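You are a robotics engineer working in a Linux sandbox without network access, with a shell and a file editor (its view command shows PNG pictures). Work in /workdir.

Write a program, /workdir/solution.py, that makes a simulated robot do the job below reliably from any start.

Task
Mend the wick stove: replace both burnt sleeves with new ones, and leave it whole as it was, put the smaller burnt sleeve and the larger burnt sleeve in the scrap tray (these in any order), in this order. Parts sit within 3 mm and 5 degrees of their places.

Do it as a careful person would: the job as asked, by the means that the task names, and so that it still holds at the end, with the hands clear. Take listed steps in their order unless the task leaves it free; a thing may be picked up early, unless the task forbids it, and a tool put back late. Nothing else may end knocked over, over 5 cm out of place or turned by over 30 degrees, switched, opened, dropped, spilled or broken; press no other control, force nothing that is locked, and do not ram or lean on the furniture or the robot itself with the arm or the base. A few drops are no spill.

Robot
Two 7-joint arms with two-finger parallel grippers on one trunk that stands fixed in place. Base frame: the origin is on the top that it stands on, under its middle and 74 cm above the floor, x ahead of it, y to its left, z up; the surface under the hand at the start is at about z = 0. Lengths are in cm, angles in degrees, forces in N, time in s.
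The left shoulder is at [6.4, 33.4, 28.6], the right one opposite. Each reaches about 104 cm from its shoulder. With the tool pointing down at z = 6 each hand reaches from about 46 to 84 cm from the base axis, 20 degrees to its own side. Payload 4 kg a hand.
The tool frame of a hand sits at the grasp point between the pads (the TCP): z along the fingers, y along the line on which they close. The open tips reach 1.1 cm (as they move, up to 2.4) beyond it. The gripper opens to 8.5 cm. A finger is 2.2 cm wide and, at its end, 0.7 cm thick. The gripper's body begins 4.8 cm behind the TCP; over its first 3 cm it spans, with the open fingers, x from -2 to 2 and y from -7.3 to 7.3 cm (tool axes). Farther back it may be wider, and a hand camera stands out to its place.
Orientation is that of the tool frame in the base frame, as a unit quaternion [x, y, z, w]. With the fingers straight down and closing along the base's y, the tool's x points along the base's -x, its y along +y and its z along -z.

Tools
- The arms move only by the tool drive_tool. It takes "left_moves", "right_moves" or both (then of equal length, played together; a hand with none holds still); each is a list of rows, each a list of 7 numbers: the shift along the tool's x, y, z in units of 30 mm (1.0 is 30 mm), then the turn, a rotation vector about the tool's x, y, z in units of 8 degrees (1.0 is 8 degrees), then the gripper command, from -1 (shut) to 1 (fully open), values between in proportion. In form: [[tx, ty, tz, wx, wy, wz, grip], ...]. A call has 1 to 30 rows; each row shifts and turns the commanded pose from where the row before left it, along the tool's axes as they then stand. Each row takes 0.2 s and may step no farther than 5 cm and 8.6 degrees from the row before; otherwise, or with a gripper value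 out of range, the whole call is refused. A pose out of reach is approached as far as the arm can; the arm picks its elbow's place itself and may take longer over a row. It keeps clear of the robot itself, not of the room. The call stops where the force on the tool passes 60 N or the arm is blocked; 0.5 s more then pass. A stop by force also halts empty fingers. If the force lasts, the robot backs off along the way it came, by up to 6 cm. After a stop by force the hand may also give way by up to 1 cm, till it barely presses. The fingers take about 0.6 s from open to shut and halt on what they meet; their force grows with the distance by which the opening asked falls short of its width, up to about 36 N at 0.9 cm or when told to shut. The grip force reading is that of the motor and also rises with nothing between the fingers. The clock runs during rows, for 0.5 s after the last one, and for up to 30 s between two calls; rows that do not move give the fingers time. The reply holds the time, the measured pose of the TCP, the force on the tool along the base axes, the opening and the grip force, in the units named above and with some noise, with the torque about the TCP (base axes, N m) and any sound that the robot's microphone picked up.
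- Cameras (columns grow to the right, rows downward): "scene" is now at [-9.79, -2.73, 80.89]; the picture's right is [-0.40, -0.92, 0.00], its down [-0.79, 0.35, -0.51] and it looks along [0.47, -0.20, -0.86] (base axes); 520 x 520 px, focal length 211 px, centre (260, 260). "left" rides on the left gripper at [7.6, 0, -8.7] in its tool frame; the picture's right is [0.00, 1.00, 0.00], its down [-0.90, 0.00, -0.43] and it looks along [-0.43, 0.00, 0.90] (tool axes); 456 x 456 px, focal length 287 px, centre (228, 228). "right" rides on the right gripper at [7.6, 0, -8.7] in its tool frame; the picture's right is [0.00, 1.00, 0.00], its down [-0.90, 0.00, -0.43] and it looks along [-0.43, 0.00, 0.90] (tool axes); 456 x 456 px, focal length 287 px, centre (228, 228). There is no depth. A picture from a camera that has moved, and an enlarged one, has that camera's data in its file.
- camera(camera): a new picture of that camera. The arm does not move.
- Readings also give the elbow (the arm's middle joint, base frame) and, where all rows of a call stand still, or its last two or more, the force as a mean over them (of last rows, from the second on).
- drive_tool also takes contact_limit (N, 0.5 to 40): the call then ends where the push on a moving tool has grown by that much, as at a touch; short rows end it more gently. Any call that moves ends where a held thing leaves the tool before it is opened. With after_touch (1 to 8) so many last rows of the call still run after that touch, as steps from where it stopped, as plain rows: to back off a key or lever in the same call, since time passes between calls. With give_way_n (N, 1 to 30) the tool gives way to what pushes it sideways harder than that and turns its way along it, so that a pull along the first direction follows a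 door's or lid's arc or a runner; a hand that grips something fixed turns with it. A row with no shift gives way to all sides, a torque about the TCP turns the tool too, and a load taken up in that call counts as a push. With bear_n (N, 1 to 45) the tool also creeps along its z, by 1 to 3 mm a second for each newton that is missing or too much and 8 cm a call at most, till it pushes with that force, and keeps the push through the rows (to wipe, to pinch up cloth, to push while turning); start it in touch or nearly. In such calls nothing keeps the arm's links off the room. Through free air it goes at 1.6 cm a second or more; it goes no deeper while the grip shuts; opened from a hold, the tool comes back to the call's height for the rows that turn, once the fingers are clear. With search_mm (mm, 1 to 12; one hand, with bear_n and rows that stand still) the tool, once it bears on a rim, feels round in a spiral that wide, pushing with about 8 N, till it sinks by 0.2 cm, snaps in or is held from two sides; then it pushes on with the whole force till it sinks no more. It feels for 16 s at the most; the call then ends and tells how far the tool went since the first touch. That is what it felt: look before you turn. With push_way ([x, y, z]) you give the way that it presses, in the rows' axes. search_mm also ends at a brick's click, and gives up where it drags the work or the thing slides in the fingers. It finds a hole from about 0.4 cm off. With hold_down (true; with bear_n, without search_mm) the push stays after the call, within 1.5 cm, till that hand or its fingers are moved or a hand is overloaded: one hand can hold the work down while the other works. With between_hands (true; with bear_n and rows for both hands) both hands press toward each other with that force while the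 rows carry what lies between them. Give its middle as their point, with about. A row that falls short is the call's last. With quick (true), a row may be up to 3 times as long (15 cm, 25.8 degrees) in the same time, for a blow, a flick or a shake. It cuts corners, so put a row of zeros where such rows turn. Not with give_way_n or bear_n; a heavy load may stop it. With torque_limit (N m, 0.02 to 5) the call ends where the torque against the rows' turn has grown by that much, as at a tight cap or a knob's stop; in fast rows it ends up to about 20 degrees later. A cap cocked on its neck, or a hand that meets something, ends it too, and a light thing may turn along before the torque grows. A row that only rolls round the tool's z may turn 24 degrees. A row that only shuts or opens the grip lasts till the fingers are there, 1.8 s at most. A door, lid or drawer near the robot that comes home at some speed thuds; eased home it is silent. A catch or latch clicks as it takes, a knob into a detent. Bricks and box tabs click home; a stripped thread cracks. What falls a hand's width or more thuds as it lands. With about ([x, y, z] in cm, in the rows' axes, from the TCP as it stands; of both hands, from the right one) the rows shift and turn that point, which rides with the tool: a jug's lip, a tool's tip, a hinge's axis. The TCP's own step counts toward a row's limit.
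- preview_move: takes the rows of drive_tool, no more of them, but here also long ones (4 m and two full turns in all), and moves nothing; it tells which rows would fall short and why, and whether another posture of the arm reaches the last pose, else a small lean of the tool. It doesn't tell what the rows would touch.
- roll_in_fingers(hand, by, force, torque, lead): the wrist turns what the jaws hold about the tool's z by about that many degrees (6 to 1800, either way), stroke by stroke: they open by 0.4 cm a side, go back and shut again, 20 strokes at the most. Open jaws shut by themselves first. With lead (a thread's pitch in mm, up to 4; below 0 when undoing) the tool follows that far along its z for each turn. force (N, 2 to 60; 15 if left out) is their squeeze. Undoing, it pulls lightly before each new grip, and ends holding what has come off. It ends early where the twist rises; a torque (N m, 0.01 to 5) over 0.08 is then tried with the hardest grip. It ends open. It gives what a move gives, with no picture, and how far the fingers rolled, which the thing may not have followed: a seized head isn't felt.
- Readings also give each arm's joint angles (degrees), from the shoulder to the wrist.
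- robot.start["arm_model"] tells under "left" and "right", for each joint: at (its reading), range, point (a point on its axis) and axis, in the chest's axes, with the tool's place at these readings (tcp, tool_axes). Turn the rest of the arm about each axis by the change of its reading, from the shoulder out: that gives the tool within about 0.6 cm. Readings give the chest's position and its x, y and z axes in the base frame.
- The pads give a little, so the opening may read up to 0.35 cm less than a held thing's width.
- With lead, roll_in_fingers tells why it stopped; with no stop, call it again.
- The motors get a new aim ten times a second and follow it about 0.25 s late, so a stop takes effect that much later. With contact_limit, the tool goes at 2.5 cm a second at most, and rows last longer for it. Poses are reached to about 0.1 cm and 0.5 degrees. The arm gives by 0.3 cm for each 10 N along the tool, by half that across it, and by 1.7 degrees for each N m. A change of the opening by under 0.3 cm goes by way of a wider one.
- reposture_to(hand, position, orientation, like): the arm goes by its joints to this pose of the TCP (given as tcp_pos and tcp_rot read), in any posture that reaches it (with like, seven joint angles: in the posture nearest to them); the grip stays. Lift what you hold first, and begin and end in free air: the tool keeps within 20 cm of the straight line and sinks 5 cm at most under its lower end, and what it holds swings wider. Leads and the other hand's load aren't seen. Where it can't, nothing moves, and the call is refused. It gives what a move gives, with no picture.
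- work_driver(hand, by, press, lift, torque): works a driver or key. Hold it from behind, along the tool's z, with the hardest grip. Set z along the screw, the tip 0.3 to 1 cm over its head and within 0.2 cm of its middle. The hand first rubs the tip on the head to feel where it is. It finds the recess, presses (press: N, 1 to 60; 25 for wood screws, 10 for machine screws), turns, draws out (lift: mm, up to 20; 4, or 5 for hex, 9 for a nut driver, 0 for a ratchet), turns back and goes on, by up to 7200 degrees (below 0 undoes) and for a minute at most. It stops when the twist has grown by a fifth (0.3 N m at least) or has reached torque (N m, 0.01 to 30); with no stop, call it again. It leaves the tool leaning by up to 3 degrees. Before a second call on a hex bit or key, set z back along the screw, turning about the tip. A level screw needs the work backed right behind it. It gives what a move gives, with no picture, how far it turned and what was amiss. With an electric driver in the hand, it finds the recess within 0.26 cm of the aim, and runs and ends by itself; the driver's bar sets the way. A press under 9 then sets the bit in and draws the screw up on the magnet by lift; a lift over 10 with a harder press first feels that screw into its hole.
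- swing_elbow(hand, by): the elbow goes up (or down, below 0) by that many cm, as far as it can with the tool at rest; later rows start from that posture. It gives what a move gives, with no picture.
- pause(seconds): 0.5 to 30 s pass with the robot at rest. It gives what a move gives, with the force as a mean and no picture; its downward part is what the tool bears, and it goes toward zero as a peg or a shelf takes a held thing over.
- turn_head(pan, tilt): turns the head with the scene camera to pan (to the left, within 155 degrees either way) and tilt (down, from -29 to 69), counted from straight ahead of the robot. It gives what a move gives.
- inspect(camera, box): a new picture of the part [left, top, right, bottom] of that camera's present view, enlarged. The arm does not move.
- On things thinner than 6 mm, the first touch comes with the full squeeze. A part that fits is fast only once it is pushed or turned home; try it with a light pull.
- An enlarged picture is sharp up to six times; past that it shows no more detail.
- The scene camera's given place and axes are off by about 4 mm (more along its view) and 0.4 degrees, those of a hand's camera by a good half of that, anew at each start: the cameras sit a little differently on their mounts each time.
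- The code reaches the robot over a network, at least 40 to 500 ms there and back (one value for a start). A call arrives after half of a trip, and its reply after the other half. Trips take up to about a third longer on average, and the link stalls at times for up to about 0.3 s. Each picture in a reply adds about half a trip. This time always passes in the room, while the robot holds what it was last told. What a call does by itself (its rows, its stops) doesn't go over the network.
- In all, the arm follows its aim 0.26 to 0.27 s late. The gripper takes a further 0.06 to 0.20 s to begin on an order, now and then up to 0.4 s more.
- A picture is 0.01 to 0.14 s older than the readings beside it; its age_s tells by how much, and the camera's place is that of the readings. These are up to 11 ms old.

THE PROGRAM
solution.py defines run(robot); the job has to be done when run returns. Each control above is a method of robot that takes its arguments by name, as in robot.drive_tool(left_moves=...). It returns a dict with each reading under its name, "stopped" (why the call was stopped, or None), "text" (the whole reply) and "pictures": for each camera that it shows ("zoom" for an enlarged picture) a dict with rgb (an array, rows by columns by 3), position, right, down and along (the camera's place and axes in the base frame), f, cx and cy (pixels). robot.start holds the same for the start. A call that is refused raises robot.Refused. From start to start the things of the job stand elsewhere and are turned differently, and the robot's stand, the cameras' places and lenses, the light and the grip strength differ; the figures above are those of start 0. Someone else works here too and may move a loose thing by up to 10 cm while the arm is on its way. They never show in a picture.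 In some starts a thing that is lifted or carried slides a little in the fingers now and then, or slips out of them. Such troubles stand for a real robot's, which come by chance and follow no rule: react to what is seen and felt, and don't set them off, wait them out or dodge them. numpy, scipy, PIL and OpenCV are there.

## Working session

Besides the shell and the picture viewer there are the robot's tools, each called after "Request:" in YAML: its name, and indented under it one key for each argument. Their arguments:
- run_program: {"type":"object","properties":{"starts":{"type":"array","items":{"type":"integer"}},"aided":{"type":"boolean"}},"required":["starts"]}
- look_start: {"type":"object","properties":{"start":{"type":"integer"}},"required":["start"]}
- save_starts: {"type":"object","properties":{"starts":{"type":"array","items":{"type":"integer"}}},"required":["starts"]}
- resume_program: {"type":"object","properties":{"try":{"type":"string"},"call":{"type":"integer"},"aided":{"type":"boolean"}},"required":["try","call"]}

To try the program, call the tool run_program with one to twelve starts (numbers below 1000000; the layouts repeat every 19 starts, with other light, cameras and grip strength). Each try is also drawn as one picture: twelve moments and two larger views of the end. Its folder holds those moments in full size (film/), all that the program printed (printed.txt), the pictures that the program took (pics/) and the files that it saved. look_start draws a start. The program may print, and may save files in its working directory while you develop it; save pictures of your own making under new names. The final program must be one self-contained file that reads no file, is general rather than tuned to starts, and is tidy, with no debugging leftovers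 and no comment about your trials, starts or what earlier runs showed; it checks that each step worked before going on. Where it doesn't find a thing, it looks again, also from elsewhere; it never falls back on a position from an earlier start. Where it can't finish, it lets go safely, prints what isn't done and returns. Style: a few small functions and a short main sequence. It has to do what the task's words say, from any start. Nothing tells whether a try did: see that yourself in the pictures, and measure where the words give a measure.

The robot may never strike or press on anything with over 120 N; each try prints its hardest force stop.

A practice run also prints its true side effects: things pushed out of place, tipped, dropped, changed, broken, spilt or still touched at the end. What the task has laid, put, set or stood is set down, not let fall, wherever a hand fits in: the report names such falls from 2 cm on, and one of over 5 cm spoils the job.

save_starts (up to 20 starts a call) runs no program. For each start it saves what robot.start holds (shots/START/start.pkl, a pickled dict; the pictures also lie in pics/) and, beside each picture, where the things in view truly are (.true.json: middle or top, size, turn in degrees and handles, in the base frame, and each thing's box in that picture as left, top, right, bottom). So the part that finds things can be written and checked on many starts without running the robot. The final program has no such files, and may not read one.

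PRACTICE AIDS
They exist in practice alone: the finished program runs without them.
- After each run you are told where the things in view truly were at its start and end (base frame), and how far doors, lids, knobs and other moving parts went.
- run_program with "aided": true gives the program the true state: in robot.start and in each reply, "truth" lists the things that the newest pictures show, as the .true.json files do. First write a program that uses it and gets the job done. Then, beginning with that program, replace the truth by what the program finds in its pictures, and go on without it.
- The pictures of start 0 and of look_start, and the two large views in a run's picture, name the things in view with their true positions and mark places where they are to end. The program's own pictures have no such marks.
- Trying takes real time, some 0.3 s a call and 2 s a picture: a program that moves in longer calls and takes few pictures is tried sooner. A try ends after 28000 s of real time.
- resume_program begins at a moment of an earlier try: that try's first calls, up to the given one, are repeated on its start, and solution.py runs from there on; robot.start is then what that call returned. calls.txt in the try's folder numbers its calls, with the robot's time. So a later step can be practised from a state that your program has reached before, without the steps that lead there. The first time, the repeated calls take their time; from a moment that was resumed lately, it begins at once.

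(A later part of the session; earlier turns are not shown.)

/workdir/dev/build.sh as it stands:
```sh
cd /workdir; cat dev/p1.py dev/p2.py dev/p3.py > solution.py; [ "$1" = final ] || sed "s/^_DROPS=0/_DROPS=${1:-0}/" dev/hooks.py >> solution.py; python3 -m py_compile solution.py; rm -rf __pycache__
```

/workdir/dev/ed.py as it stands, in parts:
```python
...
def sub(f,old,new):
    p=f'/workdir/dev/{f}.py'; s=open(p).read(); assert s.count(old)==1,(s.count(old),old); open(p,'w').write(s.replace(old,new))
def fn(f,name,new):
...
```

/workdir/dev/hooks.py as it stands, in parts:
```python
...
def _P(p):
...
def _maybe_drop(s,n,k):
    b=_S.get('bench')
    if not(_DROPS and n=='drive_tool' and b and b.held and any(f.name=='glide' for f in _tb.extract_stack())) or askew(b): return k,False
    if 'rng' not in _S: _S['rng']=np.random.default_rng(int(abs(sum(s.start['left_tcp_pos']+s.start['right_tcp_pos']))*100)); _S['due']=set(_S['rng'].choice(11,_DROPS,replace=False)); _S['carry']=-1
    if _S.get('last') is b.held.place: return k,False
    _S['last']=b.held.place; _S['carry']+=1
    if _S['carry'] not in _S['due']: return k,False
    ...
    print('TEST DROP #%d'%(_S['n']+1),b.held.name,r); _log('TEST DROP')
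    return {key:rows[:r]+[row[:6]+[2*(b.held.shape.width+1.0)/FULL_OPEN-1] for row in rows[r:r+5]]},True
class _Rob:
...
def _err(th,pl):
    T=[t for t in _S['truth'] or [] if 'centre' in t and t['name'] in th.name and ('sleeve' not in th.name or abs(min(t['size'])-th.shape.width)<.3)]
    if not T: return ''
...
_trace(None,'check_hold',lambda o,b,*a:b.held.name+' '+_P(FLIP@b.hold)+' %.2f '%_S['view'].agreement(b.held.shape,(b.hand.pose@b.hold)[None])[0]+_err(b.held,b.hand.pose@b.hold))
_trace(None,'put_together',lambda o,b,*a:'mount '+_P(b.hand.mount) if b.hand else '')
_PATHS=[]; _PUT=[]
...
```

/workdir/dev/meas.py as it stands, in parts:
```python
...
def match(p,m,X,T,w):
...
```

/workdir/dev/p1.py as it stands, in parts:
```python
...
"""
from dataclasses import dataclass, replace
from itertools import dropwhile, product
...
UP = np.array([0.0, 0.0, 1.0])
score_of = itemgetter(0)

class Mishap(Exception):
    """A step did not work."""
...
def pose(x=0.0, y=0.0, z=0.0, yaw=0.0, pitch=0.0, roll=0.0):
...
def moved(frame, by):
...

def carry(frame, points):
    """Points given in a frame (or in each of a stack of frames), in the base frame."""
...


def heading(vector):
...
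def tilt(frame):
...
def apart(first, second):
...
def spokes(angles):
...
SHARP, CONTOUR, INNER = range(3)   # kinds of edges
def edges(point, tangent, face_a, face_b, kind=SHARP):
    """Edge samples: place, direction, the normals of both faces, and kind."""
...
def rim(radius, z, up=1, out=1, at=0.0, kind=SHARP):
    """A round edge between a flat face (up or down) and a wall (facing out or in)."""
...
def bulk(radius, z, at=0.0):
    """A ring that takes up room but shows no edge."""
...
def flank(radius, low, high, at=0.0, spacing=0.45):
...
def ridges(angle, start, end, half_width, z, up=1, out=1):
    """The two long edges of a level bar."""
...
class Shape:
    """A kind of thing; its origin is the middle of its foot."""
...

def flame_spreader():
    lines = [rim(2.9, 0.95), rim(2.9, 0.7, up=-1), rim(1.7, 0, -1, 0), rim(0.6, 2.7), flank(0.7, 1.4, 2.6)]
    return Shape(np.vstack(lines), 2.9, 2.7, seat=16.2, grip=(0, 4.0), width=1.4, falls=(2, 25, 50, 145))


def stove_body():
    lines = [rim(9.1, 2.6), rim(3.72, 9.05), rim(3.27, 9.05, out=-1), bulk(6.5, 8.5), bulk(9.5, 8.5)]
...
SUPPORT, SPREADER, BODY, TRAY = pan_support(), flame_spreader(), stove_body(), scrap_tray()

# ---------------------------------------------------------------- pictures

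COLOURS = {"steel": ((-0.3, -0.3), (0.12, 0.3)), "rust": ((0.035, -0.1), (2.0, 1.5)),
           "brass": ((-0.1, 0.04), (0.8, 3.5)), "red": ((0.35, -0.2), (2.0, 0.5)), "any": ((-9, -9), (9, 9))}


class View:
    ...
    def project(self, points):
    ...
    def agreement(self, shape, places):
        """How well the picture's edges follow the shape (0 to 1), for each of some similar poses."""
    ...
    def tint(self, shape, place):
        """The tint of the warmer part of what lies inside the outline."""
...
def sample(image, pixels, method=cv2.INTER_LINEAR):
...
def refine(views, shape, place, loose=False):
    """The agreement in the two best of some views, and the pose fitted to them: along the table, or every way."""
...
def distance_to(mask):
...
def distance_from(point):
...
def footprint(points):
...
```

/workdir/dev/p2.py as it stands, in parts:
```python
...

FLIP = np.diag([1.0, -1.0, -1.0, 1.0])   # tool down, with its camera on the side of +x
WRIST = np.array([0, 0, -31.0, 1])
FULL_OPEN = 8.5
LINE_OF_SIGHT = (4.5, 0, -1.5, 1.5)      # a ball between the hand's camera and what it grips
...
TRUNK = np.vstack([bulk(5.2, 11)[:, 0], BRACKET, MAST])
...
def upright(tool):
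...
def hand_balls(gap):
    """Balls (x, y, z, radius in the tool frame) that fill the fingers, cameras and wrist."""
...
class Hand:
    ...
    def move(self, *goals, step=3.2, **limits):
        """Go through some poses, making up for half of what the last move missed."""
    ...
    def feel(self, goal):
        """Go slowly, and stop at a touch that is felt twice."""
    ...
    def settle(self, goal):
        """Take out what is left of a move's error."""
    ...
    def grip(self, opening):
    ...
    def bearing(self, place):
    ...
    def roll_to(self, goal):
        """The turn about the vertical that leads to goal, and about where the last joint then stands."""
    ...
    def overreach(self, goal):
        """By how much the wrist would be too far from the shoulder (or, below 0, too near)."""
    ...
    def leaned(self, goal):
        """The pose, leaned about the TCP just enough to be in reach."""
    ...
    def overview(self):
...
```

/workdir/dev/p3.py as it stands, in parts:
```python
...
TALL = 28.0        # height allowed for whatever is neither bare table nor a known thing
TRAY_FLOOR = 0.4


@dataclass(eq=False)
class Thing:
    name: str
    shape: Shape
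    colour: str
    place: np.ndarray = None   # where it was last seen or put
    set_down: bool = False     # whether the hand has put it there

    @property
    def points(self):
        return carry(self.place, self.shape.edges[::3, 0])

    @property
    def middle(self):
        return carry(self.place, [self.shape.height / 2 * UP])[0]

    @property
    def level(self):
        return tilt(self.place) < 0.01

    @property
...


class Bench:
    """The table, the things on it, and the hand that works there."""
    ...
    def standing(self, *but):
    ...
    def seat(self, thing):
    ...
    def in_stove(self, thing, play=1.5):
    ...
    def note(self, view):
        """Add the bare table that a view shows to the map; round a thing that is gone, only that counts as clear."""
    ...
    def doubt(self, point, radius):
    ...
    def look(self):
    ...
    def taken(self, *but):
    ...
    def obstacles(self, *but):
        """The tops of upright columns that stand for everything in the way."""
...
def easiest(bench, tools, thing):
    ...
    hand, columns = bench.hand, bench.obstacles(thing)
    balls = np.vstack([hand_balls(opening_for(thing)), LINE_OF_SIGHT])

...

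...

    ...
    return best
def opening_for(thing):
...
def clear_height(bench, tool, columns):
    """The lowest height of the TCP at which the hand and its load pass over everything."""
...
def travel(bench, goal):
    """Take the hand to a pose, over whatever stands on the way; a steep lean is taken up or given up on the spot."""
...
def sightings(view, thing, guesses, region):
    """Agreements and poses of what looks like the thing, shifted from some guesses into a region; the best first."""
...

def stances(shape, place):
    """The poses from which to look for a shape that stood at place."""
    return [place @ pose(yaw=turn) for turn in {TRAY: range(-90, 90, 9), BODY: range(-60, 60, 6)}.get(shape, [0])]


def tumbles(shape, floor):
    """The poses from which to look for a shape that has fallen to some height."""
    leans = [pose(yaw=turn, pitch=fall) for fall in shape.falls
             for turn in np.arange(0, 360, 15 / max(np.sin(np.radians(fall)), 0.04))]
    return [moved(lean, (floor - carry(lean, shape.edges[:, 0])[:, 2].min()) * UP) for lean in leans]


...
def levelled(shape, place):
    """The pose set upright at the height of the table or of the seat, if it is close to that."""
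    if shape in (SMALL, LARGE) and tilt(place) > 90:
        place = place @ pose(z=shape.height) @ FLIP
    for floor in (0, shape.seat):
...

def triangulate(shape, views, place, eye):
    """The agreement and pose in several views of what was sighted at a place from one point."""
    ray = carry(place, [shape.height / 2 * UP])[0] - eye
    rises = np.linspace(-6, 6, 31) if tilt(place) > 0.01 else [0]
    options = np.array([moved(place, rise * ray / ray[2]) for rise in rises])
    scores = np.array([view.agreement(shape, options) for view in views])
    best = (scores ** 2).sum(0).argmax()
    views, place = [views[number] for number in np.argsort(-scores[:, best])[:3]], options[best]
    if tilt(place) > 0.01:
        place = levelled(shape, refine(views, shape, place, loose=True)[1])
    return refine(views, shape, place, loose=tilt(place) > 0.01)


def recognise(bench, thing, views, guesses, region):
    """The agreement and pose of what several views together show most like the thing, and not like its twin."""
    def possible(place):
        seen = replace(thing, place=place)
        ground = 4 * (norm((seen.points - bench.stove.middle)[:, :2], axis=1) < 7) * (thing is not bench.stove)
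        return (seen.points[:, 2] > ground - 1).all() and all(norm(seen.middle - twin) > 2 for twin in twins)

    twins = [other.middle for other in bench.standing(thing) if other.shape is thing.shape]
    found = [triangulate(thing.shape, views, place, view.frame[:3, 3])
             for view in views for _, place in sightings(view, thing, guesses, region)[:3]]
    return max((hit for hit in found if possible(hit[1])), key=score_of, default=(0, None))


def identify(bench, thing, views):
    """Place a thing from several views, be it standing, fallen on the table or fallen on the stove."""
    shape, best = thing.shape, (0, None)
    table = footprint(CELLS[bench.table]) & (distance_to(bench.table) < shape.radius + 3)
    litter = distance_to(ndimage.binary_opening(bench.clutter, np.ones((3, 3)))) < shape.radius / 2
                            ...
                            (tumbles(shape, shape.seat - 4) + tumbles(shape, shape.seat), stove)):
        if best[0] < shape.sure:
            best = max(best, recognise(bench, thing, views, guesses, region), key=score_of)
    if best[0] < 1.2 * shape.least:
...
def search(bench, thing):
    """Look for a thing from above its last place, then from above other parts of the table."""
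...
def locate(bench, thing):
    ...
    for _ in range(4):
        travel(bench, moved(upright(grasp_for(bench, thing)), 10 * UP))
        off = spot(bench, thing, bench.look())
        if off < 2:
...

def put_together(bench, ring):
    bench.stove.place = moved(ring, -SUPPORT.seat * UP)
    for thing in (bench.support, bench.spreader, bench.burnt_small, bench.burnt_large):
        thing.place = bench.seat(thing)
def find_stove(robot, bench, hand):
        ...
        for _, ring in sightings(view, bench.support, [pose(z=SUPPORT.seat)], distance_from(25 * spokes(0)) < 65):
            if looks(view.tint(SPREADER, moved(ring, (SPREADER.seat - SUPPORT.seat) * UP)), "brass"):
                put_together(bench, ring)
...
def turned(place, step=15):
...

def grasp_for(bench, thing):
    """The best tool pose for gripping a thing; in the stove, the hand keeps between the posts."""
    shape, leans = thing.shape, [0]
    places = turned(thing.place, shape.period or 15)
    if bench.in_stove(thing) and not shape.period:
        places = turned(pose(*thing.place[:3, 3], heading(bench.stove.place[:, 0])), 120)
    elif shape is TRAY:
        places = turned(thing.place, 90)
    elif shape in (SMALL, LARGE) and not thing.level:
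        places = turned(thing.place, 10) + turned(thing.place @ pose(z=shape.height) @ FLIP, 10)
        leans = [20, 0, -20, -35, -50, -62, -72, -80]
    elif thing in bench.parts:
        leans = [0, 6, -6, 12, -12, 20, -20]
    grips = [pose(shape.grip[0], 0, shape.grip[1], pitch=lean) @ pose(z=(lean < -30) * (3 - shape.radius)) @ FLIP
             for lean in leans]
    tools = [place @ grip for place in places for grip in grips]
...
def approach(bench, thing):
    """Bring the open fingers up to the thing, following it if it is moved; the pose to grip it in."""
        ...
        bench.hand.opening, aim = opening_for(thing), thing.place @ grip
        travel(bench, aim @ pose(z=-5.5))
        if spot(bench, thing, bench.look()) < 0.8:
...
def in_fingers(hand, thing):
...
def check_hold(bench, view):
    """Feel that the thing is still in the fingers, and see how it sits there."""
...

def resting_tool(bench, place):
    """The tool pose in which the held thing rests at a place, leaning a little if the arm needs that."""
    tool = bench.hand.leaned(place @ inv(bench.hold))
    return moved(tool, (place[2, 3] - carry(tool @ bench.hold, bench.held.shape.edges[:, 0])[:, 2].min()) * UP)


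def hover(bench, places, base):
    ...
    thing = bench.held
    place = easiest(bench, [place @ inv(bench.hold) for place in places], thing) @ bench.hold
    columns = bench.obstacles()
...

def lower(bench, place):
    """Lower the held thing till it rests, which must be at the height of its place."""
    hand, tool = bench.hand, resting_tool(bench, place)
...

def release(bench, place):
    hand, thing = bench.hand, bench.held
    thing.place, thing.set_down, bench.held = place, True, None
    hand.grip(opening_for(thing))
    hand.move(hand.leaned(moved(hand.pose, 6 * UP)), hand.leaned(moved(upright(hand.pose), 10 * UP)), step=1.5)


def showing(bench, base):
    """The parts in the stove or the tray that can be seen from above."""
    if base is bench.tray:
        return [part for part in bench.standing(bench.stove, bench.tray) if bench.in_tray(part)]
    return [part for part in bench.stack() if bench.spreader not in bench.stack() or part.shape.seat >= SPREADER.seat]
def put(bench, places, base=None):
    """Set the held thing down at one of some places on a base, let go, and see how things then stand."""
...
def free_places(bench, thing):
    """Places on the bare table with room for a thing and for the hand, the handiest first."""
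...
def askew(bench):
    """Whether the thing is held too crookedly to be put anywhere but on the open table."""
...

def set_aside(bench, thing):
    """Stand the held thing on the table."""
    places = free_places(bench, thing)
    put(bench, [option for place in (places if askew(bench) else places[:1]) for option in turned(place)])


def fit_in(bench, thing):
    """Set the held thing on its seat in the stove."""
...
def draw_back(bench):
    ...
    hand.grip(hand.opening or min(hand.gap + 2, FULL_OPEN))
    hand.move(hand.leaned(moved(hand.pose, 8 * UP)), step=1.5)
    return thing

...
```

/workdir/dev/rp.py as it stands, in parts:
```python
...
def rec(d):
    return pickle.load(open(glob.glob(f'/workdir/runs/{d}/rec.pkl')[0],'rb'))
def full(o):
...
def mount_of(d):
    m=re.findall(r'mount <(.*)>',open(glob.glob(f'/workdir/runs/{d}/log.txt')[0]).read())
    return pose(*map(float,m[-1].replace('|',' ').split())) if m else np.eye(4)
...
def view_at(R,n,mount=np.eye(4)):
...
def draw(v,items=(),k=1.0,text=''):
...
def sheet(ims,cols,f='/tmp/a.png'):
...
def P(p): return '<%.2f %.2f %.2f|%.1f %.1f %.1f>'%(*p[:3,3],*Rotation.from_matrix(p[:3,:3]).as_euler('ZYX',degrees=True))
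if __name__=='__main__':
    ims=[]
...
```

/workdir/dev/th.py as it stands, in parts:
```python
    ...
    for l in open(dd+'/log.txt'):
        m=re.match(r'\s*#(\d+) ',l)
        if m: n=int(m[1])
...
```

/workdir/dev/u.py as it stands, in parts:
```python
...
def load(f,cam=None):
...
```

View /tmp/a.png

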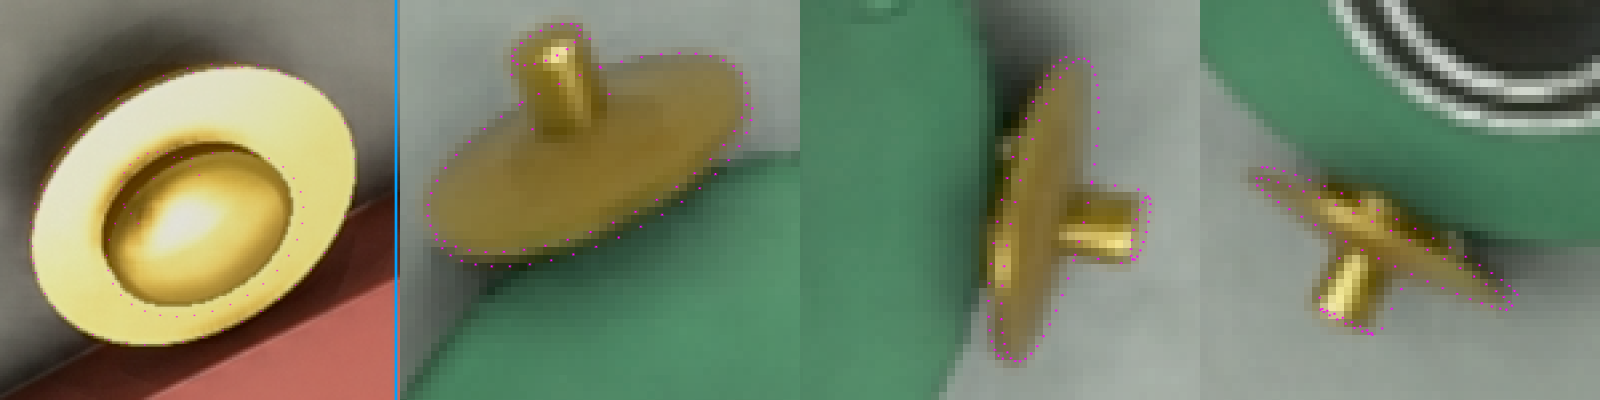

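```bash
cd /workdir; cat > dev/ti.py <<'E'
"""offline check of identify on recorded searches: ti.py 'glob' [call]"""
import sys; sys.path.insert(0,'/workdir/dev')
from rp import *
import rp
from multiprocessing import Pool
def cases(pat):
    for dd in sorted(glob.glob('/workdir/runs/'+pat)):
        if not os.path.exists(dd+'/rec.pkl'): continue
        n=0; seen=set(); fresh=True
        for l in open(dd+'/log.txt'):
            m=re.match(r'\s*#(\d+) ',l)
            if m: n=int(m[1])
            if '< draw_back' in l: fresh=True
            m=re.search(r'> search  (.*)',l)
            if m and fresh and n>22: fresh=False; yield os.path.basename(dd),n,m[1].strip()
def truth_of(R,n,th):
    for r in R[n::-1]:
        for t in r[2].get('truth') or []:
            if 'centre' in t and t['name'] in th.name and ('sleeve' not in th.name or abs(min(t['size'])-2*th.shape.radius)<.3): return t
def bench_at(d,n,name):
    R=rec(d); M=mount_of(d); b=Bench(); cams=[i for i in range(len(R)) if R[i][0]=='camera']
    t=truth_of(R,14,b.spreader); b.stove.place=pose(*t['centre'][:2],0,t['turn']+30 if 'turn' in t else -15)
    t=truth_of(R,n,b.tray); b.tray.place=pose(*t['centre'][:2],0,t.get('turn',t.get('yaw',0)))
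    th=[p for p in b.parts if p.name==name][0]
    for i in [i for i in cams if i<21]: b.note(view_at(R,i,M))
    for p in b.parts:
        t=truth_of(R,n+8,p)
        if t and p is not th: p.place=levelled(p.shape,pose(*(np.array(t['centre'])-p.shape.height/2*UP-(p.shape is SUPPORT)*np.array([.7,.7,0])),-15))
    b.table|=distance_to(b.taken())<=2
    b.core=footprint(np.array([t.middle for t in b.standing()]+[[6,33,0],[6,-33,0]]))
    idx=[i for i in cams if i>n][:3]; vs=[view_at(R,i,M) for i in idx]; b.hand=vs[-1].hand
    b.doubt(b.hand.pose[:,3],38); [b.note(v) for v in vs]
    return b,th,vs,truth_of(R,idx[-1],th)
def one(c):
    d,n,name=c; b,th,vs,t=bench_at(*c); log=[]
    def r(*a):
        o=recognise(*a); log.append('%.2f/%.0f'%(o[0],norm(replace(th,place=o[1]).middle-t['centre'])) if o[0] else '-'); return o
    rp.recognise=r; t0=time.time(); ok=identify(b,th,vs)
    return '%s #%d %s true tilt %d %s -> %s  [%s] %.0fs'%(d,n,name,t['tilt'],np.round(t['centre']),'tilt %.0f err %.1f'%(tilt(th.place),norm(th.middle-t['centre'])) if ok else 'NONE',' '.join(log),time.time()-t0)
if __name__=='__main__':
    cv2.setNumThreads(1)
    for s in Pool(2).imap(one,[c for c in cases(sys.argv[1]) if len(sys.argv)<3 or sys.argv[2] in c[2]]): print(s)
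E
python3 - <<'E'
import sys; sys.path.insert(0,'/workdir/dev')
from ed import *
fn('p1','flame_spreader','''
def flame_spreader():
    lines = [rim(2.9, 0.9), rim(2.9, 0.75, up=-1), rim(1.7, 0.35, -1, 0), bulk(1.7, 0),
             rim(0.6, 2.7, out=0), flank(0.7, 1.4, 2.6)]
    return Shape(np.vstack(lines), 2.9, 2.7, seat=16.2, grip=(0, 4.0), width=1.4, falls=(2, 25, 48, 68, 115, 142, 178))
''')
sub('p1','''COLOURS = {"steel": ((-0.3, -0.3), (0.12, 0.3)), "rust": ((0.035, -0.1), (2.0, 1.5)),
           "brass": ((-0.1, 0.04), (0.8, 3.5)), "red": ((0.35, -0.2), (2.0, 0.5)), "any": ((-9, -9), (9, 9))}
''','''COLOURS = {"steel": ((-0.3, -0.3), (0.12, 0.3)), "rust": ((0.035, -0.1), (2.0, 1.5)),
           "brass": ((-0.1, 0.3), (0.5, 3.5)), "warm": ((-0.1, 0.04), (0.8, 3.5)),
           "red": ((0.35, -0.2), (2.0, 0.5)), "any": ((-9, -9), (9, 9))}
''')
sub('p3','SUPPORT.seat) * UP)), "brass")','SUPPORT.seat) * UP)), "warm")')
fn('p3','triangulate','''
def triangulate(shape, views, place, eye):
    """The pose in several views of what was sighted at a place from one point."""
    ray = carry(place, [shape.height / 2 * UP])[0] - eye
    rises = np.linspace(-6, 6, 31) if tilt(place) > 0.01 else [0]
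    options = np.array([moved(place, rise * ray / ray[2]) for rise in rises])
    scores = np.array([view.agreement(shape, options) for view in views])
    best = (scores ** 2).sum(0).argmax()
    views, place = [views[number] for number in np.argsort(-scores[:, best])[:3]], options[best]
    if tilt(place) > 0.01:
        place = levelled(shape, refine(views, shape, place, loose=True)[1])
    return refine(views, shape, place, loose=tilt(place) > 0.01)[1]
''')
fn('p3','recognise','''
def recognise(bench, thing, views, guesses, region):
    """The agreement and pose of what several views together show most like the thing, where it can really be."""
    def rated(place):
        seen = replace(thing, place=place)
        ground = np.interp(norm((seen.points - bench.stove.middle)[:, :2], axis=1), (3.3, 3.7, 9), (8.5, 5, 0))
        if (thing in bench.parts and (seen.points[:, 2] < ground - 1).any()
                or any(norm(seen.middle - twin) < 2 for twin in twins)):
            return 0, place
        nudged = np.array([moved(place, nudge) for nudge in product((-0.15, 0, 0.15), repeat=3)])
        scores = sorted(view.agreement(thing.shape, nudged).max() for view in views)
        return np.mean(scores[-2:]) + 0.03 * seen.level, place

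    twins = [other.middle for other in bench.standing(thing) if other.shape is thing.shape]
    return max((rated(triangulate(thing.shape, views, place, view.frame[:3, 3])) for view in views
                for _, place in sightings(view, thing, guesses, region)[:3]), key=score_of, default=(0, None))
''')
sub('p3','''        if best[0] < shape.sure:
            best''','''        if best[0] < 1.2 * shape.sure:
            best''')
E
python3 -c "
import pickle; R=pickle.load(open('runs/013_start0/rec.pkl','rb')); print(R[0][2]['truth'][2])"; OMP_NUM_THREADS=1 timeout 570 python3 dev/ti.py '01[23]*'
```

```text
{'name': 'flame spreader', 'centre': [12.0, -10.6, 17.6], 'size': [5.8, 5.8, 2.7], 'yaw': -45.0, 'tilt': 0, 'foot_top_z': [16.2, 18.9]}
012_start14 #143 flame spreader true tilt 0 [ 28. -14.   1.] -> tilt 0 err 0.1  [0.84/0] 0s
012_start16 #69 larger burnt sleeve true tilt 0 [ 12. -11.  12.] -> tilt 0 err 0.1  [0.34/22 0.73/0 0.35/35 0.62/1 0.73/0] 56s
012_start17 #72 larger burnt sleeve true tilt 0 [ 12. -11.  12.] -> tilt 0 err 0.1  [- 0.80/0] 2s
013_start0 #49 flame spreader true tilt 180 [ 31. -15.   1.] -> tilt 0 err 0.1  [0.83/0] 0s
013_start0 #98 smaller burnt sleeve true tilt 90 [ 22. -16.   2.] -> tilt 89 err 0.4  [0.44/9 0.37/15 0.76/0 0.76/0 0.34/17] 60smultiprocessing.pool.RemoteTraceback: 
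"""
Traceback (most recent call last):
  File "/workdir/dev/ti.py", line 35, in one
    d,n,name=c; b,th,vs,t=bench_at(*c); log=[]
                          ~~~~~~~~^^^^
  File "/workdir/dev/ti.py", line 23, in bench_at
    t=truth_of(R,n,b.tray); b.tray.place=pose(*t['centre'][:2],0,t.get('turn',t.get('yaw',0)))
                                               ~^^^^^^^^^^
TypeError: 'NoneType' object is not subscriptable
"""

The above exception was the direct cause of the following exception:

Traceback (most recent call last):
  File "/workdir/dev/ti.py", line 42, in <module>
    for s in Pool(2).imap(one,[c for c in cases(sys.argv[1]) if len(sys.argv)<3 or sys.argv[2] in c[2]]): print(s)
             ~~~~~~~~~~~~^^^^^^^^^^^^^^^^^^^^^^^^^^^^^^^^^^^^^^^^^^^^^^^^^^^^^^^^^^^^^^^^^^^^^^^^^^^^^^^
TypeError: 'NoneType' object is not subscriptable
```

```bash
cd /workdir; sed -i "s/'sleeve' not in th.name or/'sleeve' not in th.name or/; s/    for r in R\[n::-1\]:/    for r in R[n::-1]+R[n:]:/" dev/ti.py; grep -h "< spot" runs/01[23]*/log.txt | grep " 16.20|" | awk '{print $(NF-7),$0}' | grep -o "> [0-9.]* err" | sort | uniq -c | awk '{printf "%s:%s ",$3,$1}'; cat > /tmp/t.py <<'E'
import sys; sys.path.insert(0,'/workdir/dev')
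from ti import *
for c in cases('01[23]*'):
    if 'spreader' not in c[2]: continue
    b,th,vs,t=bench_at(*c)
    if t['tilt'] not in (0,180): continue
    reg=distance_from(np.array(t['centre']))<5
    print(c,t['tilt'],[round(recognise(b,th,vs,[g],reg)[0],2) for g in (pose(),pose(z=2.7)@FLIP)],[v.tint(SPREADER,pose(*t['centre'][:2])).round(2) for v in vs])
d='013_start0'; R=rec(d); M=mount_of(d)
for n in (110,112):
    v=view_at(R,n,M); print([[round(h[0],2) for h in sightings(v,th,[g],distance_from(np.array([31,-15]))<5)] for g in (pose(),pose(z=2.7)@FLIP)])
E
python3 /tmp/t.py
```

```text
0.36:2 0.37:1 0.38:1 0.41:3 0.46:1 0.57:3 0.58:1 0.59:4 0.60:3 0.66:2 0.67:1 0.69:2 0.70:1 0.71:2 0.72:5 0.73:1 0.74:1 0.75:1 0.76:1 0.77:2 0.78:2 0.80:4 0.81:3 0.82:2 0.83:4 0.84:9 0.85:8 0.86:5 0.87:6 0.88:2 0.89:1 ('012_start14', 143, 'flame spreader') 0 [np.float64(0.84), 0] [array([0.27, 1.  ], dtype=float32), array([0.22, 0.81], dtype=float32), array([0.24, 0.94], dtype=float32)]
('013_start0', 49, 'flame spreader') 180 [np.float64(0.83), np.float64(0.9)] [array([0.24, 0.92], dtype=float32), array([0.07, 0.23], dtype=float32), array([0.19, 0.84], dtype=float32)]
('013_start4', 59, 'flame spreader') 0 [np.float64(0.79), 0] [array([0.25, 1.01], dtype=float32), array([0.23, 0.98], dtype=float32), array([0.25, 0.96], dtype=float32)]
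('013_start5', 199, 'flame spreader') 0 [np.float64(0.84), 0] [array([0.27, 1.09], dtype=float32), array([0.25, 0.98], dtype=float32), array([0.25, 1.03], dtype=float32)]
[[np.float64(0.51)], [np.float64(0.92)]]
[[], [np.float64(0.86)]]
```

```bash
cd /workdir; cat > /tmp/t.py <<'E'
import sys; sys.path.insert(0,'/workdir/dev')
from rp import *
def tri(L):
    A=0;b=0
    for d,n,u in L:
        v=view_at(rec(d),n,mount_of(d)); o=v.frame[:3,3]; r=v.level(np.array([u])/.8,0)[0]-o; r/=norm(r); Q=np.eye(3)-np.outer(r,r); A=A+Q; b=b+Q@o
    k=np.linalg.solve(A,b)-[12,-10.6,0]; print(norm(k[:2]),heading(k)+15,k[2])
tri([('012_start16',133,(623-365,206)),('012_start16',140,(974-730,177)),('013_start5',232,(175,176)),('013_start5',234,(132,81))])
tri([('012_start16',133,(610-365,132)),('012_start16',140,(961-730,120)),('013_start0',119,(1241-1095,60))])
E
python3 /tmp/t.py
```

```text
6.953509017909286 -109.46631849941288 10.512836571363689
6.647079865990173 -68.34110687205097 4.974720334845437
```

```bash
cd /workdir; cat > /tmp/t.py <<'E'
import sys; sys.path.insert(0,'/workdir/dev')
from rp import *
ims=[]
for d,n,c,yaw in (('012_start16',133,(12,-10.6),-15),('011_start37',90,(38.9,37.5),-105),('011_start12',71,(12,-10.6),-15),('013_start0',119,(12,-10.6),-15),('013_start0',53,(12,-10.6),-15),('013_start1',233,(12,-10.6),-15)):
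    v=view_at(rec(d),n,mount_of(d)); im=draw(v)
    for r,a,z,col in ((7,-110,10.5,(255,0,255)),(8.3,-120,6.5,(0,255,255))):
        cv2.circle(im,v.project(np.array([*c,z])+r*spokes(a+yaw)).astype(int),3,col,-1)
    ims.append(cv2.resize(im,(400,400)))
sheet(ims,3)
E
python3 /tmp/t.py
```

```text
(no output)
```

View /tmp/a.png

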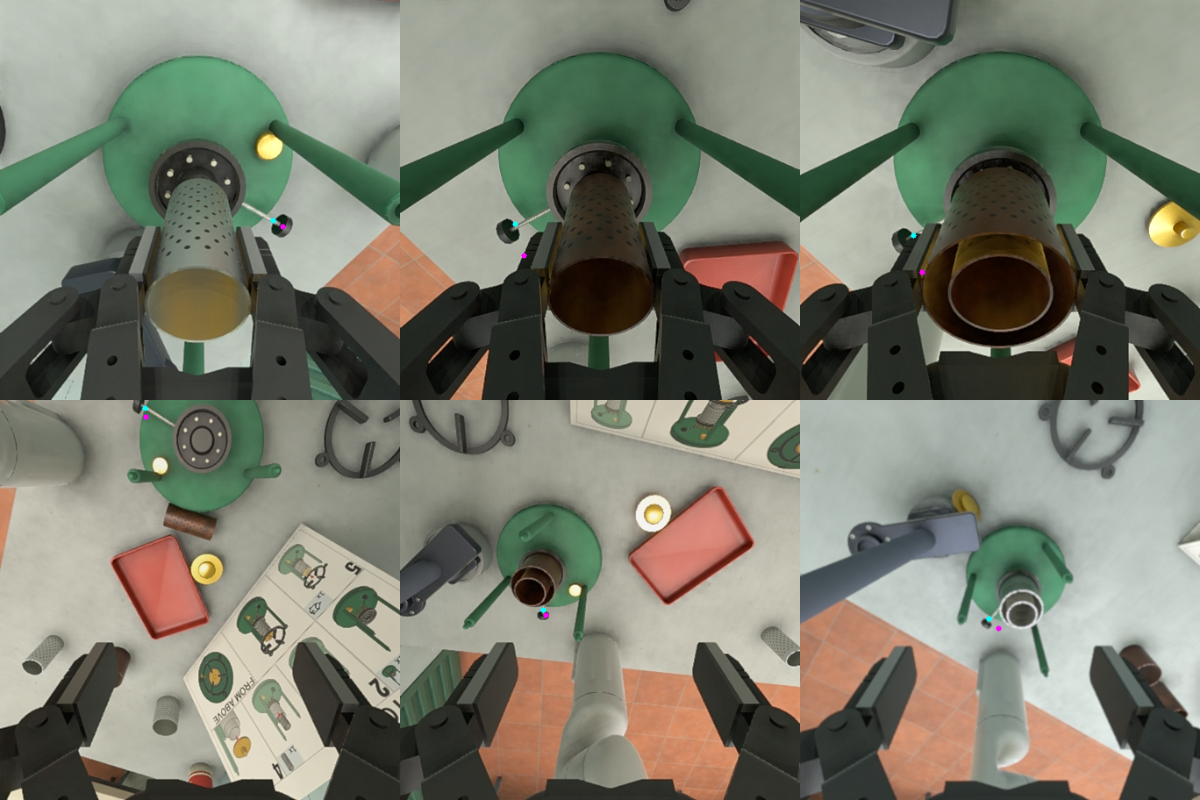

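```bash
cd /workdir; python3 - <<'E'
import sys; sys.path.insert(0,'/workdir/dev')
from ed import *
sub('p2','FLIP = np.diag([1.0, -1.0, -1.0, 1.0])   # tool down, with its camera on the side of +x\n','')
sub('p1','score_of =','FLIP = np.diag([1.0, -1.0, -1.0, 1.0])   # upside down; for the tool: fingers down, camera on the side of +x\nscore_of =')
sub('p1','import dataclass, replace','import dataclass, field, replace')
fn('p3','turned','')
sub('p1','''def carry(frame''','''def turned(frame, step=15):
    return [frame @ pose(yaw=turn) for turn in np.arange(0, 360, step)]


def carry(frame''')
s=open('dev/p1.py').read(); a=s.index('@dataclass(eq=False)\nclass Shape'); b=s.index('# ---------------------------------------------------------------- pictures')
s=s[:a]+'''def grips(width, out, up, back, leans=(0, 6, -6, 12, -12, 20, -20)):
    """Ways to hold a thing: what the fingers close on, and the TCP's pose, leaned about a spot and drawn back."""
    return [(width, pose(out, 0, up, pitch=lean) @ pose(z=back) @ FLIP) for lean in leans]


@dataclass(eq=False)
class Shape:
    """A kind of thing; its origin is the middle of its foot."""
    edges: np.ndarray
    radius: float
    height: float
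    grips: list                # ways to take it as it stands
    rescues: list = ()         # ways to take it after a fall
    falls: tuple = ()          # tilts near which it may then lie
    period: float = 0.0        # turn after which it looks the same, 0 if round
    seat: float = 0.0          # height of its foot in the whole stove
    slack: float = 0.0         # extra height at which it is carried, as it can slide far down the fingers
    least: float = 0.45        # agreement with a picture from which on it counts as seen

    @property
    def sure(self):
        """The agreement from which on no better match is looked for."""
        return 1.45 * self.least

    def lowest(self, place):
        return carry(place, self.edges[:, 0])[:, 2].min()

    def grounded(self, place, floor=0.0):
        return moved(place, (floor - self.lowest(place)) * UP)

    def flipped(self, place):
        return place @ pose(z=self.height) @ FLIP


def sleeve(radius, height):
    lines, bore, leans = [flank(radius, 0, height)], radius - 0.12, (20, 0, -20, -35, -50, -62, -72, -80)
    for z, up in ((height, 1), (0, -1)):
        lines += [rim(radius, z, up), rim(bore, z, up, 0), rim(bore, z, -up * 2 * bore / height, -1, kind=INNER)]
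    return Shape(np.vstack(lines), radius, height, grips(2 * radius, 0, height - 2, 0),
                 grips(2 * radius, 0, height - 2, 1, leans) + grips(2 * radius, 0, height - 0.8, 1.3, leans[4:]),
                 falls=(2, 20, 45, 70, 90), seat=8.5, slack=2.2)


def pan_support():
    lines = []
    for z, up in ((0.8, 1), (0.0, -1)):
        lines += [rim(6.9, z, up), rim(6.0, z, up, out=-1)] + [rim(1.05, z, up, at=post) for post in POSTS]
    lines += [rim(0.48, 0.8, out=0, at=post) for post in POSTS]
    for angle in (0, 120, 240):
        lines += [ridges(angle, 2.2, 6.6, 0.4, 1.95), ridges(angle, 2.2, 5.8, 0.4, 0.85, up=-1)]
    return Shape(np.vstack(lines), 8.9, 2.0, grips(0.8, 3.1, 1.4, 1.3),
                 grips(0.8, 3.1, 1.4, 1.6, range(-60, 31, 10)) + grips(0.8, 3.6, 1.4, 2.9, (-120, -130, -140)),
                 falls=(2, 14, 28, 42, 60, 145, 162), period=120, seat=19.6, least=0.36)


def flame_spreader():
    lines = [rim(2.9, 0.9), rim(2.9, 0.75, up=-1), rim(1.7, 0.35, -1, 0), bulk(1.7, 0),
             rim(0.6, 2.7, out=0), flank(0.7, 1.4, 2.6)]
    return Shape(np.vstack(lines), 2.9, 2.7, grips(1.4, 0, 2.7, 1.3),
                 grips(1.4, 0, 2.9, 1.4, range(-75, 31, 15)) + grips(5.8, 0, 0.8, 1, range(-140, -69, 10)),
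                 falls=(2, 25, 48, 68, 90, 115, 142), seat=16.2)


def stove_body():
    lines = [rim(9.1, 2.6), rim(3.72, 9.05), rim(3.27, 9.05, out=-1), bulk(8.2, 3.7), bulk(6.5, 4.6), bulk(5, 5.2),
             bulk(1, 1, FILLER_CAP), bulk(1.2, 1.2, WICK_KNOB)]
    for post in POSTS:
        lines += [flank(0.6, 5, 19.6, at=post, spacing=0.9), rim(0.6, 19.6, at=post), bulk(0.3, 20.8, post)]
    return Shape(np.vstack(lines), 9.6, 21.6, grips(0, 0, 22, 0, [0]), period=120, least=0.25)


def scrap_tray():
    lines = [ridges(0, -8, 8.1, 6.5, 2.6), ridges(90, -5, 5.1, 9.5, 2.6)]
    return Shape(np.vstack(lines), 11.0, 2.6, grips(0, 0, 11, 0, [0]), period=180, least=0.55)


POSTS = 7.8 * spokes(np.array([60.0, 180.0, 300.0]))
FILLER_CAP, WICK_KNOB = 6.8 * spokes(-68) + 4.8 * UP, 9 * spokes(-120) + 6.5 * UP
SMALL, LARGE = sleeve(2.0, 8.4), sleeve(3.0, 6.8)
SMALL_RIM = replace(SMALL, edges=np.vstack([rim(2.0, 8.4), rim(1.88, 8.4)]))
SUPPORT, SPREADER, BODY, TRAY = pan_support(), flame_spreader(), stove_body(), scrap_tray()


'''+s[b:]; open('dev/p1.py','w').write(s)

sub('p3','''    set_down: bool = False     # whether the hand has put it there
''','''    set_down: bool = False     # whether the hand has put it there
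    width: float = 0.0         # what the fingers are to close on
    tried: list = field(default_factory=list)   # tool poses in which the hand did not get it
''')
sub('p3','''    @property
    def level(self):''','''    @property
    def opening(self):
        return self.width + 2

    @property
    def level(self):''')
fn('p3','opening_for','')
s=open('dev/p3.py').read().replace('opening_for(thing)','thing.opening'); open('dev/p3.py','w').write(s)
fn('p3','easiest','''
def leeway(width, tool, columns):
    """How far the parts of the hand stay from some columns and from the table as it comes up to grip."""
    balls = np.vstack([hand_balls(width + 2), LINE_OF_SIGHT])
    balls = np.vstack([balls, balls - (0, 0, RUN_UP, 0)])
    middles = carry(tool, balls[:, :3])
    gaps = np.hypot(cdist(middles[:, :2], columns[:, :2]), (middles[:, 2:] - columns[:, 2]).clip(0))
    return (np.minimum(gaps.min(1), middles[:, 2]) - balls[:, 3]).clip(max=2.5)


def easiest(bench, thing, options):
    """Of some widths and tool poses for gripping a thing, the one that is in reach, has room, and leans least."""
    hand, columns = bench.hand, bench.obstacles(thing)

    def effort(width, tool):
        gaps, lean, (turn, joint) = leeway(width, tool, columns), tilt(tool @ FLIP), hand.roll_to(tool)
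        sideways = abs(tool[:3, 2] @ spokes(hand.bearing(tool) + 90))
        stretch = max(abs(hand.overreach(tool)), abs(hand.overreach(moved(tool, RUN_UP * UP))))
        return (5 * stretch + 0.01 * max(abs(joint) - 115, 0) ** 2 + 0.002 * abs(joint)
                + 0.003 * abs(turn) + 0.02 * apart(tool, hand.pose) + (0.15 + 0.2 * sideways) * lean
                - gaps.min() - 3 * gaps.mean() - 15 * min(gaps.min(), 0))

    best = min(options, key=lambda option: effort(*option))
    if leeway(*best, columns).min() < -2:
        raise Mishap(f"there is no room for the hand with the {thing.name}")
    return best
''')
sub('p3','TRAY_FLOOR = 0.4\n','TRAY_FLOOR = 0.4\nRUN_UP = 5.5       # the last part of the way to a grip, which is gone slowly\n')
fn('p3','stances','''
def stances(shape, place):
    """The poses from which to look for a shape that stood at place."""
    if shape in (SPREADER, SUPPORT) and place[2, 3] < 1:
        return [place, shape.flipped(place)]
    return [place @ pose(yaw=turn) for turn in {TRAY: range(-90, 90, 9), BODY: range(-60, 60, 6)}.get(shape, [0])]
''')
fn('p3','tumbles','''
def tumbles(shape, floor):
    """The poses from which to look for a shape that has fallen to some height."""
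    return [shape.grounded(pose(yaw=turn, pitch=fall), floor) for fall in shape.falls
            for turn in np.arange(0, 360, 15 / max(np.sin(np.radians(fall)), 0.04))]
''')
sub('p3','place = place @ pose(z=shape.height) @ FLIP','place = shape.flipped(place)')
sub('p3','''        travel(bench, moved(upright(grasp_for(bench, thing)), 10 * UP))
''','''        tool = upright(grasp_for(bench, thing))
        travel(bench, moved(tool, max(10, clear_height(bench, tool, bench.obstacles()) - tool[2, 3]) * UP))
''')
fn('p3','grasp_for','''
def grasp_for(bench, thing):
    """The best tool pose for gripping a thing; in the stove, the hand keeps between the posts."""
    shape = thing.shape
    places = turned(thing.place, 90 if shape is TRAY else shape.period or 15)
    if bench.in_stove(thing) and not shape.period:
        places = turned(pose(*thing.place[:3, 3], heading(bench.stove.place[:, 0])), 120)
    elif shape in (SMALL, LARGE) and not thing.level:
        places += turned(shape.flipped(thing.place))
    options = [(width, place @ grip) for place in places for width, grip in (shape.rescues, shape.grips)[thing.level]]
    fresh = [(width, tool) for width, tool in options
             if tool[2, 2] < -0.4 and all(norm((tool - other) @ WRIST) > 5 for other in thing.tried)]
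    thing.width, tool = easiest(bench, thing, fresh or options)
    return tool
''')
sub('p3','return tilt(self.place) < 0.01','return bool(tilt(self.place) < 0.01)')
sub('p3','aim @ pose(z=-5.5)','aim @ pose(z=-RUN_UP)')
fn('p3','pick','''
def seize(bench, thing):
    """Close the fingers on the thing."""
    hand, grasp = bench.hand, approach(bench, thing)
    if not thing.level:
        thing.tried.append(grasp)
    hand.settle(grasp @ pose(z=-RUN_UP))
    if hand.feel(grasp):
        hand.settle(grasp)
    elif apart(hand.pose, grasp) > 0.6:
        raise Mishap(f"the fingers met something on their way to the {thing.name}")
    hand.grip(0)
    if not in_fingers(hand, thing):
        raise Mishap(f"the fingers missed the {thing.name}")
    hold = inv(hand.pose) @ thing.place
    if thing.shape in (SMALL, LARGE) and tilt(FLIP @ hold) > 90:
        hold = thing.shape.flipped(hold)
    bench.held, bench.hold = thing, hold @ pose(yaw=heading(hold[1]) + 90)
    thing.set_down, thing.tried = False, []


def pick(bench, thing):
    """Grip the thing and lift it clear."""
    hand = bench.hand
    seize(bench, thing)
    bench.note(hand.overview())
    if not hand.move(moved(hand.pose, 1.5 * UP), step=0.4, contact_limit=10):
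        raise Mishap(f"the {thing.name} does not come free")
    overhang = TRUNK[:, 0].max() + 3 + thing.shape.radius - norm(thing.middle[:2])
    if thing.middle[2] < 5 and overhang > 0:
        hand.feel(moved(hand.pose, overhang * spokes(heading(thing.middle))))
    check_hold(bench, hand.look())
''')
fn('p3','resting_tool','''
def resting_tool(bench, place):
    """The tool pose in which the held thing rests at a place, leaning a little if the arm needs that."""
    shape, tool = bench.held.shape, bench.hand.leaned(place @ inv(bench.hold))
    return shape.grounded(tool @ bench.hold, shape.lowest(place)) @ inv(bench.hold)
''')
sub('p3','place = easiest(bench, [place @ inv(bench.hold) for place in places], thing) @ bench.hold','place = easiest(bench, thing, [(thing.width, place @ inv(bench.hold)) for place in places])[1] @ bench.hold')
fn('p3','lower','''
def lower(bench, place, play):
    """Lower the held thing till it rests, which must be at about the height of its place."""
    hand, tool = bench.hand, resting_tool(bench, place)
    if hand.feel(moved(tool, 1.6 * UP)):
        hand.settle(moved(tool, 1.6 * UP))
        for force in (3.5, 7):
            hand.move(moved(tool, -(play + 0.6) * UP), step=0.2, contact_limit=force)
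            if -play - 0.25 < hand.pose[2, 3] - tool[2, 3] < play and in_fingers(hand, bench.held):
                return
    raise Mishap(f"the {bench.held.name} does not come to rest where it should")
''')
sub('p3','    lower(bench, place)\n','    lower(bench, place, 0.3 if base is bench.stove else 1.0)\n')
fn('p3','release','''
def release(bench, place):
    """Open the fingers and draw them back; a thing that stands on its edge settles upright."""
    hand, thing = bench.hand, bench.held
    thing.place = pose(*place[:2, 3], thing.shape.lowest(place), heading(place[:, 0]))
    thing.set_down, bench.held = True, None
    hand.grip(thing.opening)
    back = hand.pose @ pose(z=-6 - thing.shape.radius * tilt(place) / 60)
    above = moved(upright(back), (hand.pose[2, 3] + 10 - back[2, 3]) * UP)
    hand.move(hand.leaned(back), hand.leaned(above), step=1.5)
''')
fn('p3','set_aside','''
def set_aside(bench, thing):
    """Stand the held thing on the table, as nearly upright as the hand can turn it."""
    stance = thing.shape.grounded(pose(pitch=max(tilt(FLIP @ bench.hold) - 82, 0)))
    places = free_places(bench, thing)[:None if askew(bench) else 1]
    put(bench, [option @ stance for place in places for option in turned(place)])
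''')
sub('p3','''    hand.move(hand.leaned(moved(hand.pose, 8 * UP)), step=1.5)
    return thing''','''    hand.move(hand.leaned(moved(hand.pose @ pose(z=-RUN_UP), 3 * UP)), step=1.5)
    return thing''')
sub('hooks','abs(min(t[\'size\'])-th.shape.width)','abs(min(t[\'size\'])-2*th.shape.radius)')
sub('hooks','b.held.shape.width+1.0','b.held.width+1.0')
sub('p3','''    put_together(bench, ring)
    return views
''','''    put_together(bench, ring, views)
    return views
''')
sub('p3','put_together(bench, ring)\n                return','put_together(bench, ring, [view])\n                return')
fn('p3','put_together','''
def put_together(bench, ring, views):
    """Place the stove and its parts under the pan support, turned so that the filler cap is where it shows."""
    def brassiness(place):
        return sum(sample(view.tints[..., 1], view.project(carry(place, [[FILLER_CAP]]))).item() for view in views)

    bench.stove.place = max(turned(moved(ring, -SUPPORT.seat * UP), 120), key=brassiness)
    for thing in (bench.support, bench.spreader, bench.burnt_small, bench.burnt_large):
        thing.place = bench.seat(thing)
''')
sub('hooks',"'mount '+_P(b.hand.mount) if","'yaw %.0f mount '%heading(b.stove.place[:,0])+_P(b.hand.mount) if")
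E
grep -n "shape.width\|shape.grip\b" dev/p3.py; (OMP_NUM_THREADS=1 python3 dev/ti.py '013*' > /tmp/ti.txt 2>&1 &) ; sleep 560; cat /tmp/ti.txt
```

```text
481:    return abs(hand.gap - thing.shape.width) < 0.45
```

```bash
cd /workdir; sed -i 's/thing.shape.width) < 0.45/thing.width) < 0.45/' dev/p3.py; for i in $(seq 56); do pgrep -f dev/ti.py >/dev/null || break; sleep 10; done; cat /tmp/ti.txt
```

```text
013_start0 #49 flame spreader true tilt 180 [ 31. -15.   1.] -> tilt 176 err 0.3  [0.90/0] 1s
013_start0 #98 smaller burnt sleeve true tilt 90 [ 22. -16.   2.] -> tilt 89 err 0.4  [0.44/9 0.37/15 0.76/0 0.76/0 0.34/17] 57s
013_start1 #73 larger burnt sleeve true tilt 0 [ 12. -11.  12.] -> tilt 0 err 0.1  [- 0.78/0 - 0.77/0 0.78/0] 42s
013_start1 #139 smaller new sleeve true tilt 0 [ 33. -20.   4.] -> tilt 0 err 0.2  [0.70/0 0.35/23 0.70/0 0.36/33 0.48/33] 97s
013_start1 #185 larger new sleeve true tilt 0 [ 39. -24.   3.] -> tilt 0 err 0.2  [0.71/0 - 0.70/0 0.35/36 0.46/31] 84s
013_start1 #229 flame spreader true tilt 118 [5. 3. 2.] -> tilt 119 err 0.2  [- - 0.58/0 0.51/23 0.50/24] 23s
013_start10 #32 pan support true tilt 180 [14.  8.  1.] -> tilt 180 err 1.1  [0.62/1 - 0.62/1 - 0.40/32] 521s
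013_start11 #32 pan support true tilt 15 [14.  6.  2.] -> tilt 165 err 1.6  [0.65/2] 16s
013_start11 #118 smaller burnt sleeve true tilt 90 [ 33. -14.   2.] -> tilt 89 err 0.2  [- - 0.76/0 - 0.37/23] 47s
013_start11 #228 pan support true tilt 0 [24. 25.  1.] -> tilt 0 err 1.1  [0.70/1] 11s
013_start4 #59 flame spreader true tilt 0 [ 44. -14.   1.] -> tilt 0 err 0.1  [0.79/0] 1s
013_start4 #129 smaller new sleeve true tilt 0 [ 27. -15.   4.] -> tilt 0 err 0.2  [0.66/0 0.38/18 0.66/0 0.39/25 0.43/26] 106s
013_start4 #177 larger new sleeve true tilt 0 [ 50. -30.   3.] -> tilt 0 err 0.2  [0.70/0 0.28/38 0.70/0 0.44/39 0.47/42] 73s
013_start5 #100 smaller burnt sleeve true tilt 90 [ 24. -21.   2.] -> tilt 89 err 0.5  [0.44/24 - 0.67/1 - 0.30/15] 45s
013_start5 #199 flame spreader true tilt 0 [ 27. -13.   1.] -> tilt 0 err 0.2  [0.84/0] 0s
013_start5 #228 flame spreader true tilt 65 [ 22. -13.   3.] -> NONE  [- - 0.45/11 0.49/3 0.42/16] 28s
013_start7 #30 pan support true tilt 21 [16.  2.  3.] -> tilt 160 err 1.7  [0.63/2] 12s
013_start7 #203 smaller burnt sleeve true tilt 0 [ 31. -18.   4.] -> tilt 0 err 0.1  [0.88/0] 1s
013_start7 #233 smaller burnt sleeve true tilt 0 [ 31. -18.   4.] -> tilt 0 err 0.1  [0.86/0] 1s
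013_start9 #31 pan support true tilt 34 [12. -9. 20.] -> NONE  [- - - 0.42/15 0.42/9] 504s
013_start9 #100 larger burnt sleeve true tilt 0 [ 12. -11.  12.] -> tilt 0 err 0.1  [- 0.73/0 - 0.73/0 0.74/0] 54s
013_start9 #131 larger burnt sleeve true tilt 90 [25. -4.  3.] -> NONE  [0.39/29 0.43/17 0.33/22 0.33/21 0.43/18] 63s
```

```bash
cd /workdir; python3 dev/rp.py 013_start9 32 34 36 132 134 136 151 013_start7 32
```

```text
(no output)
```

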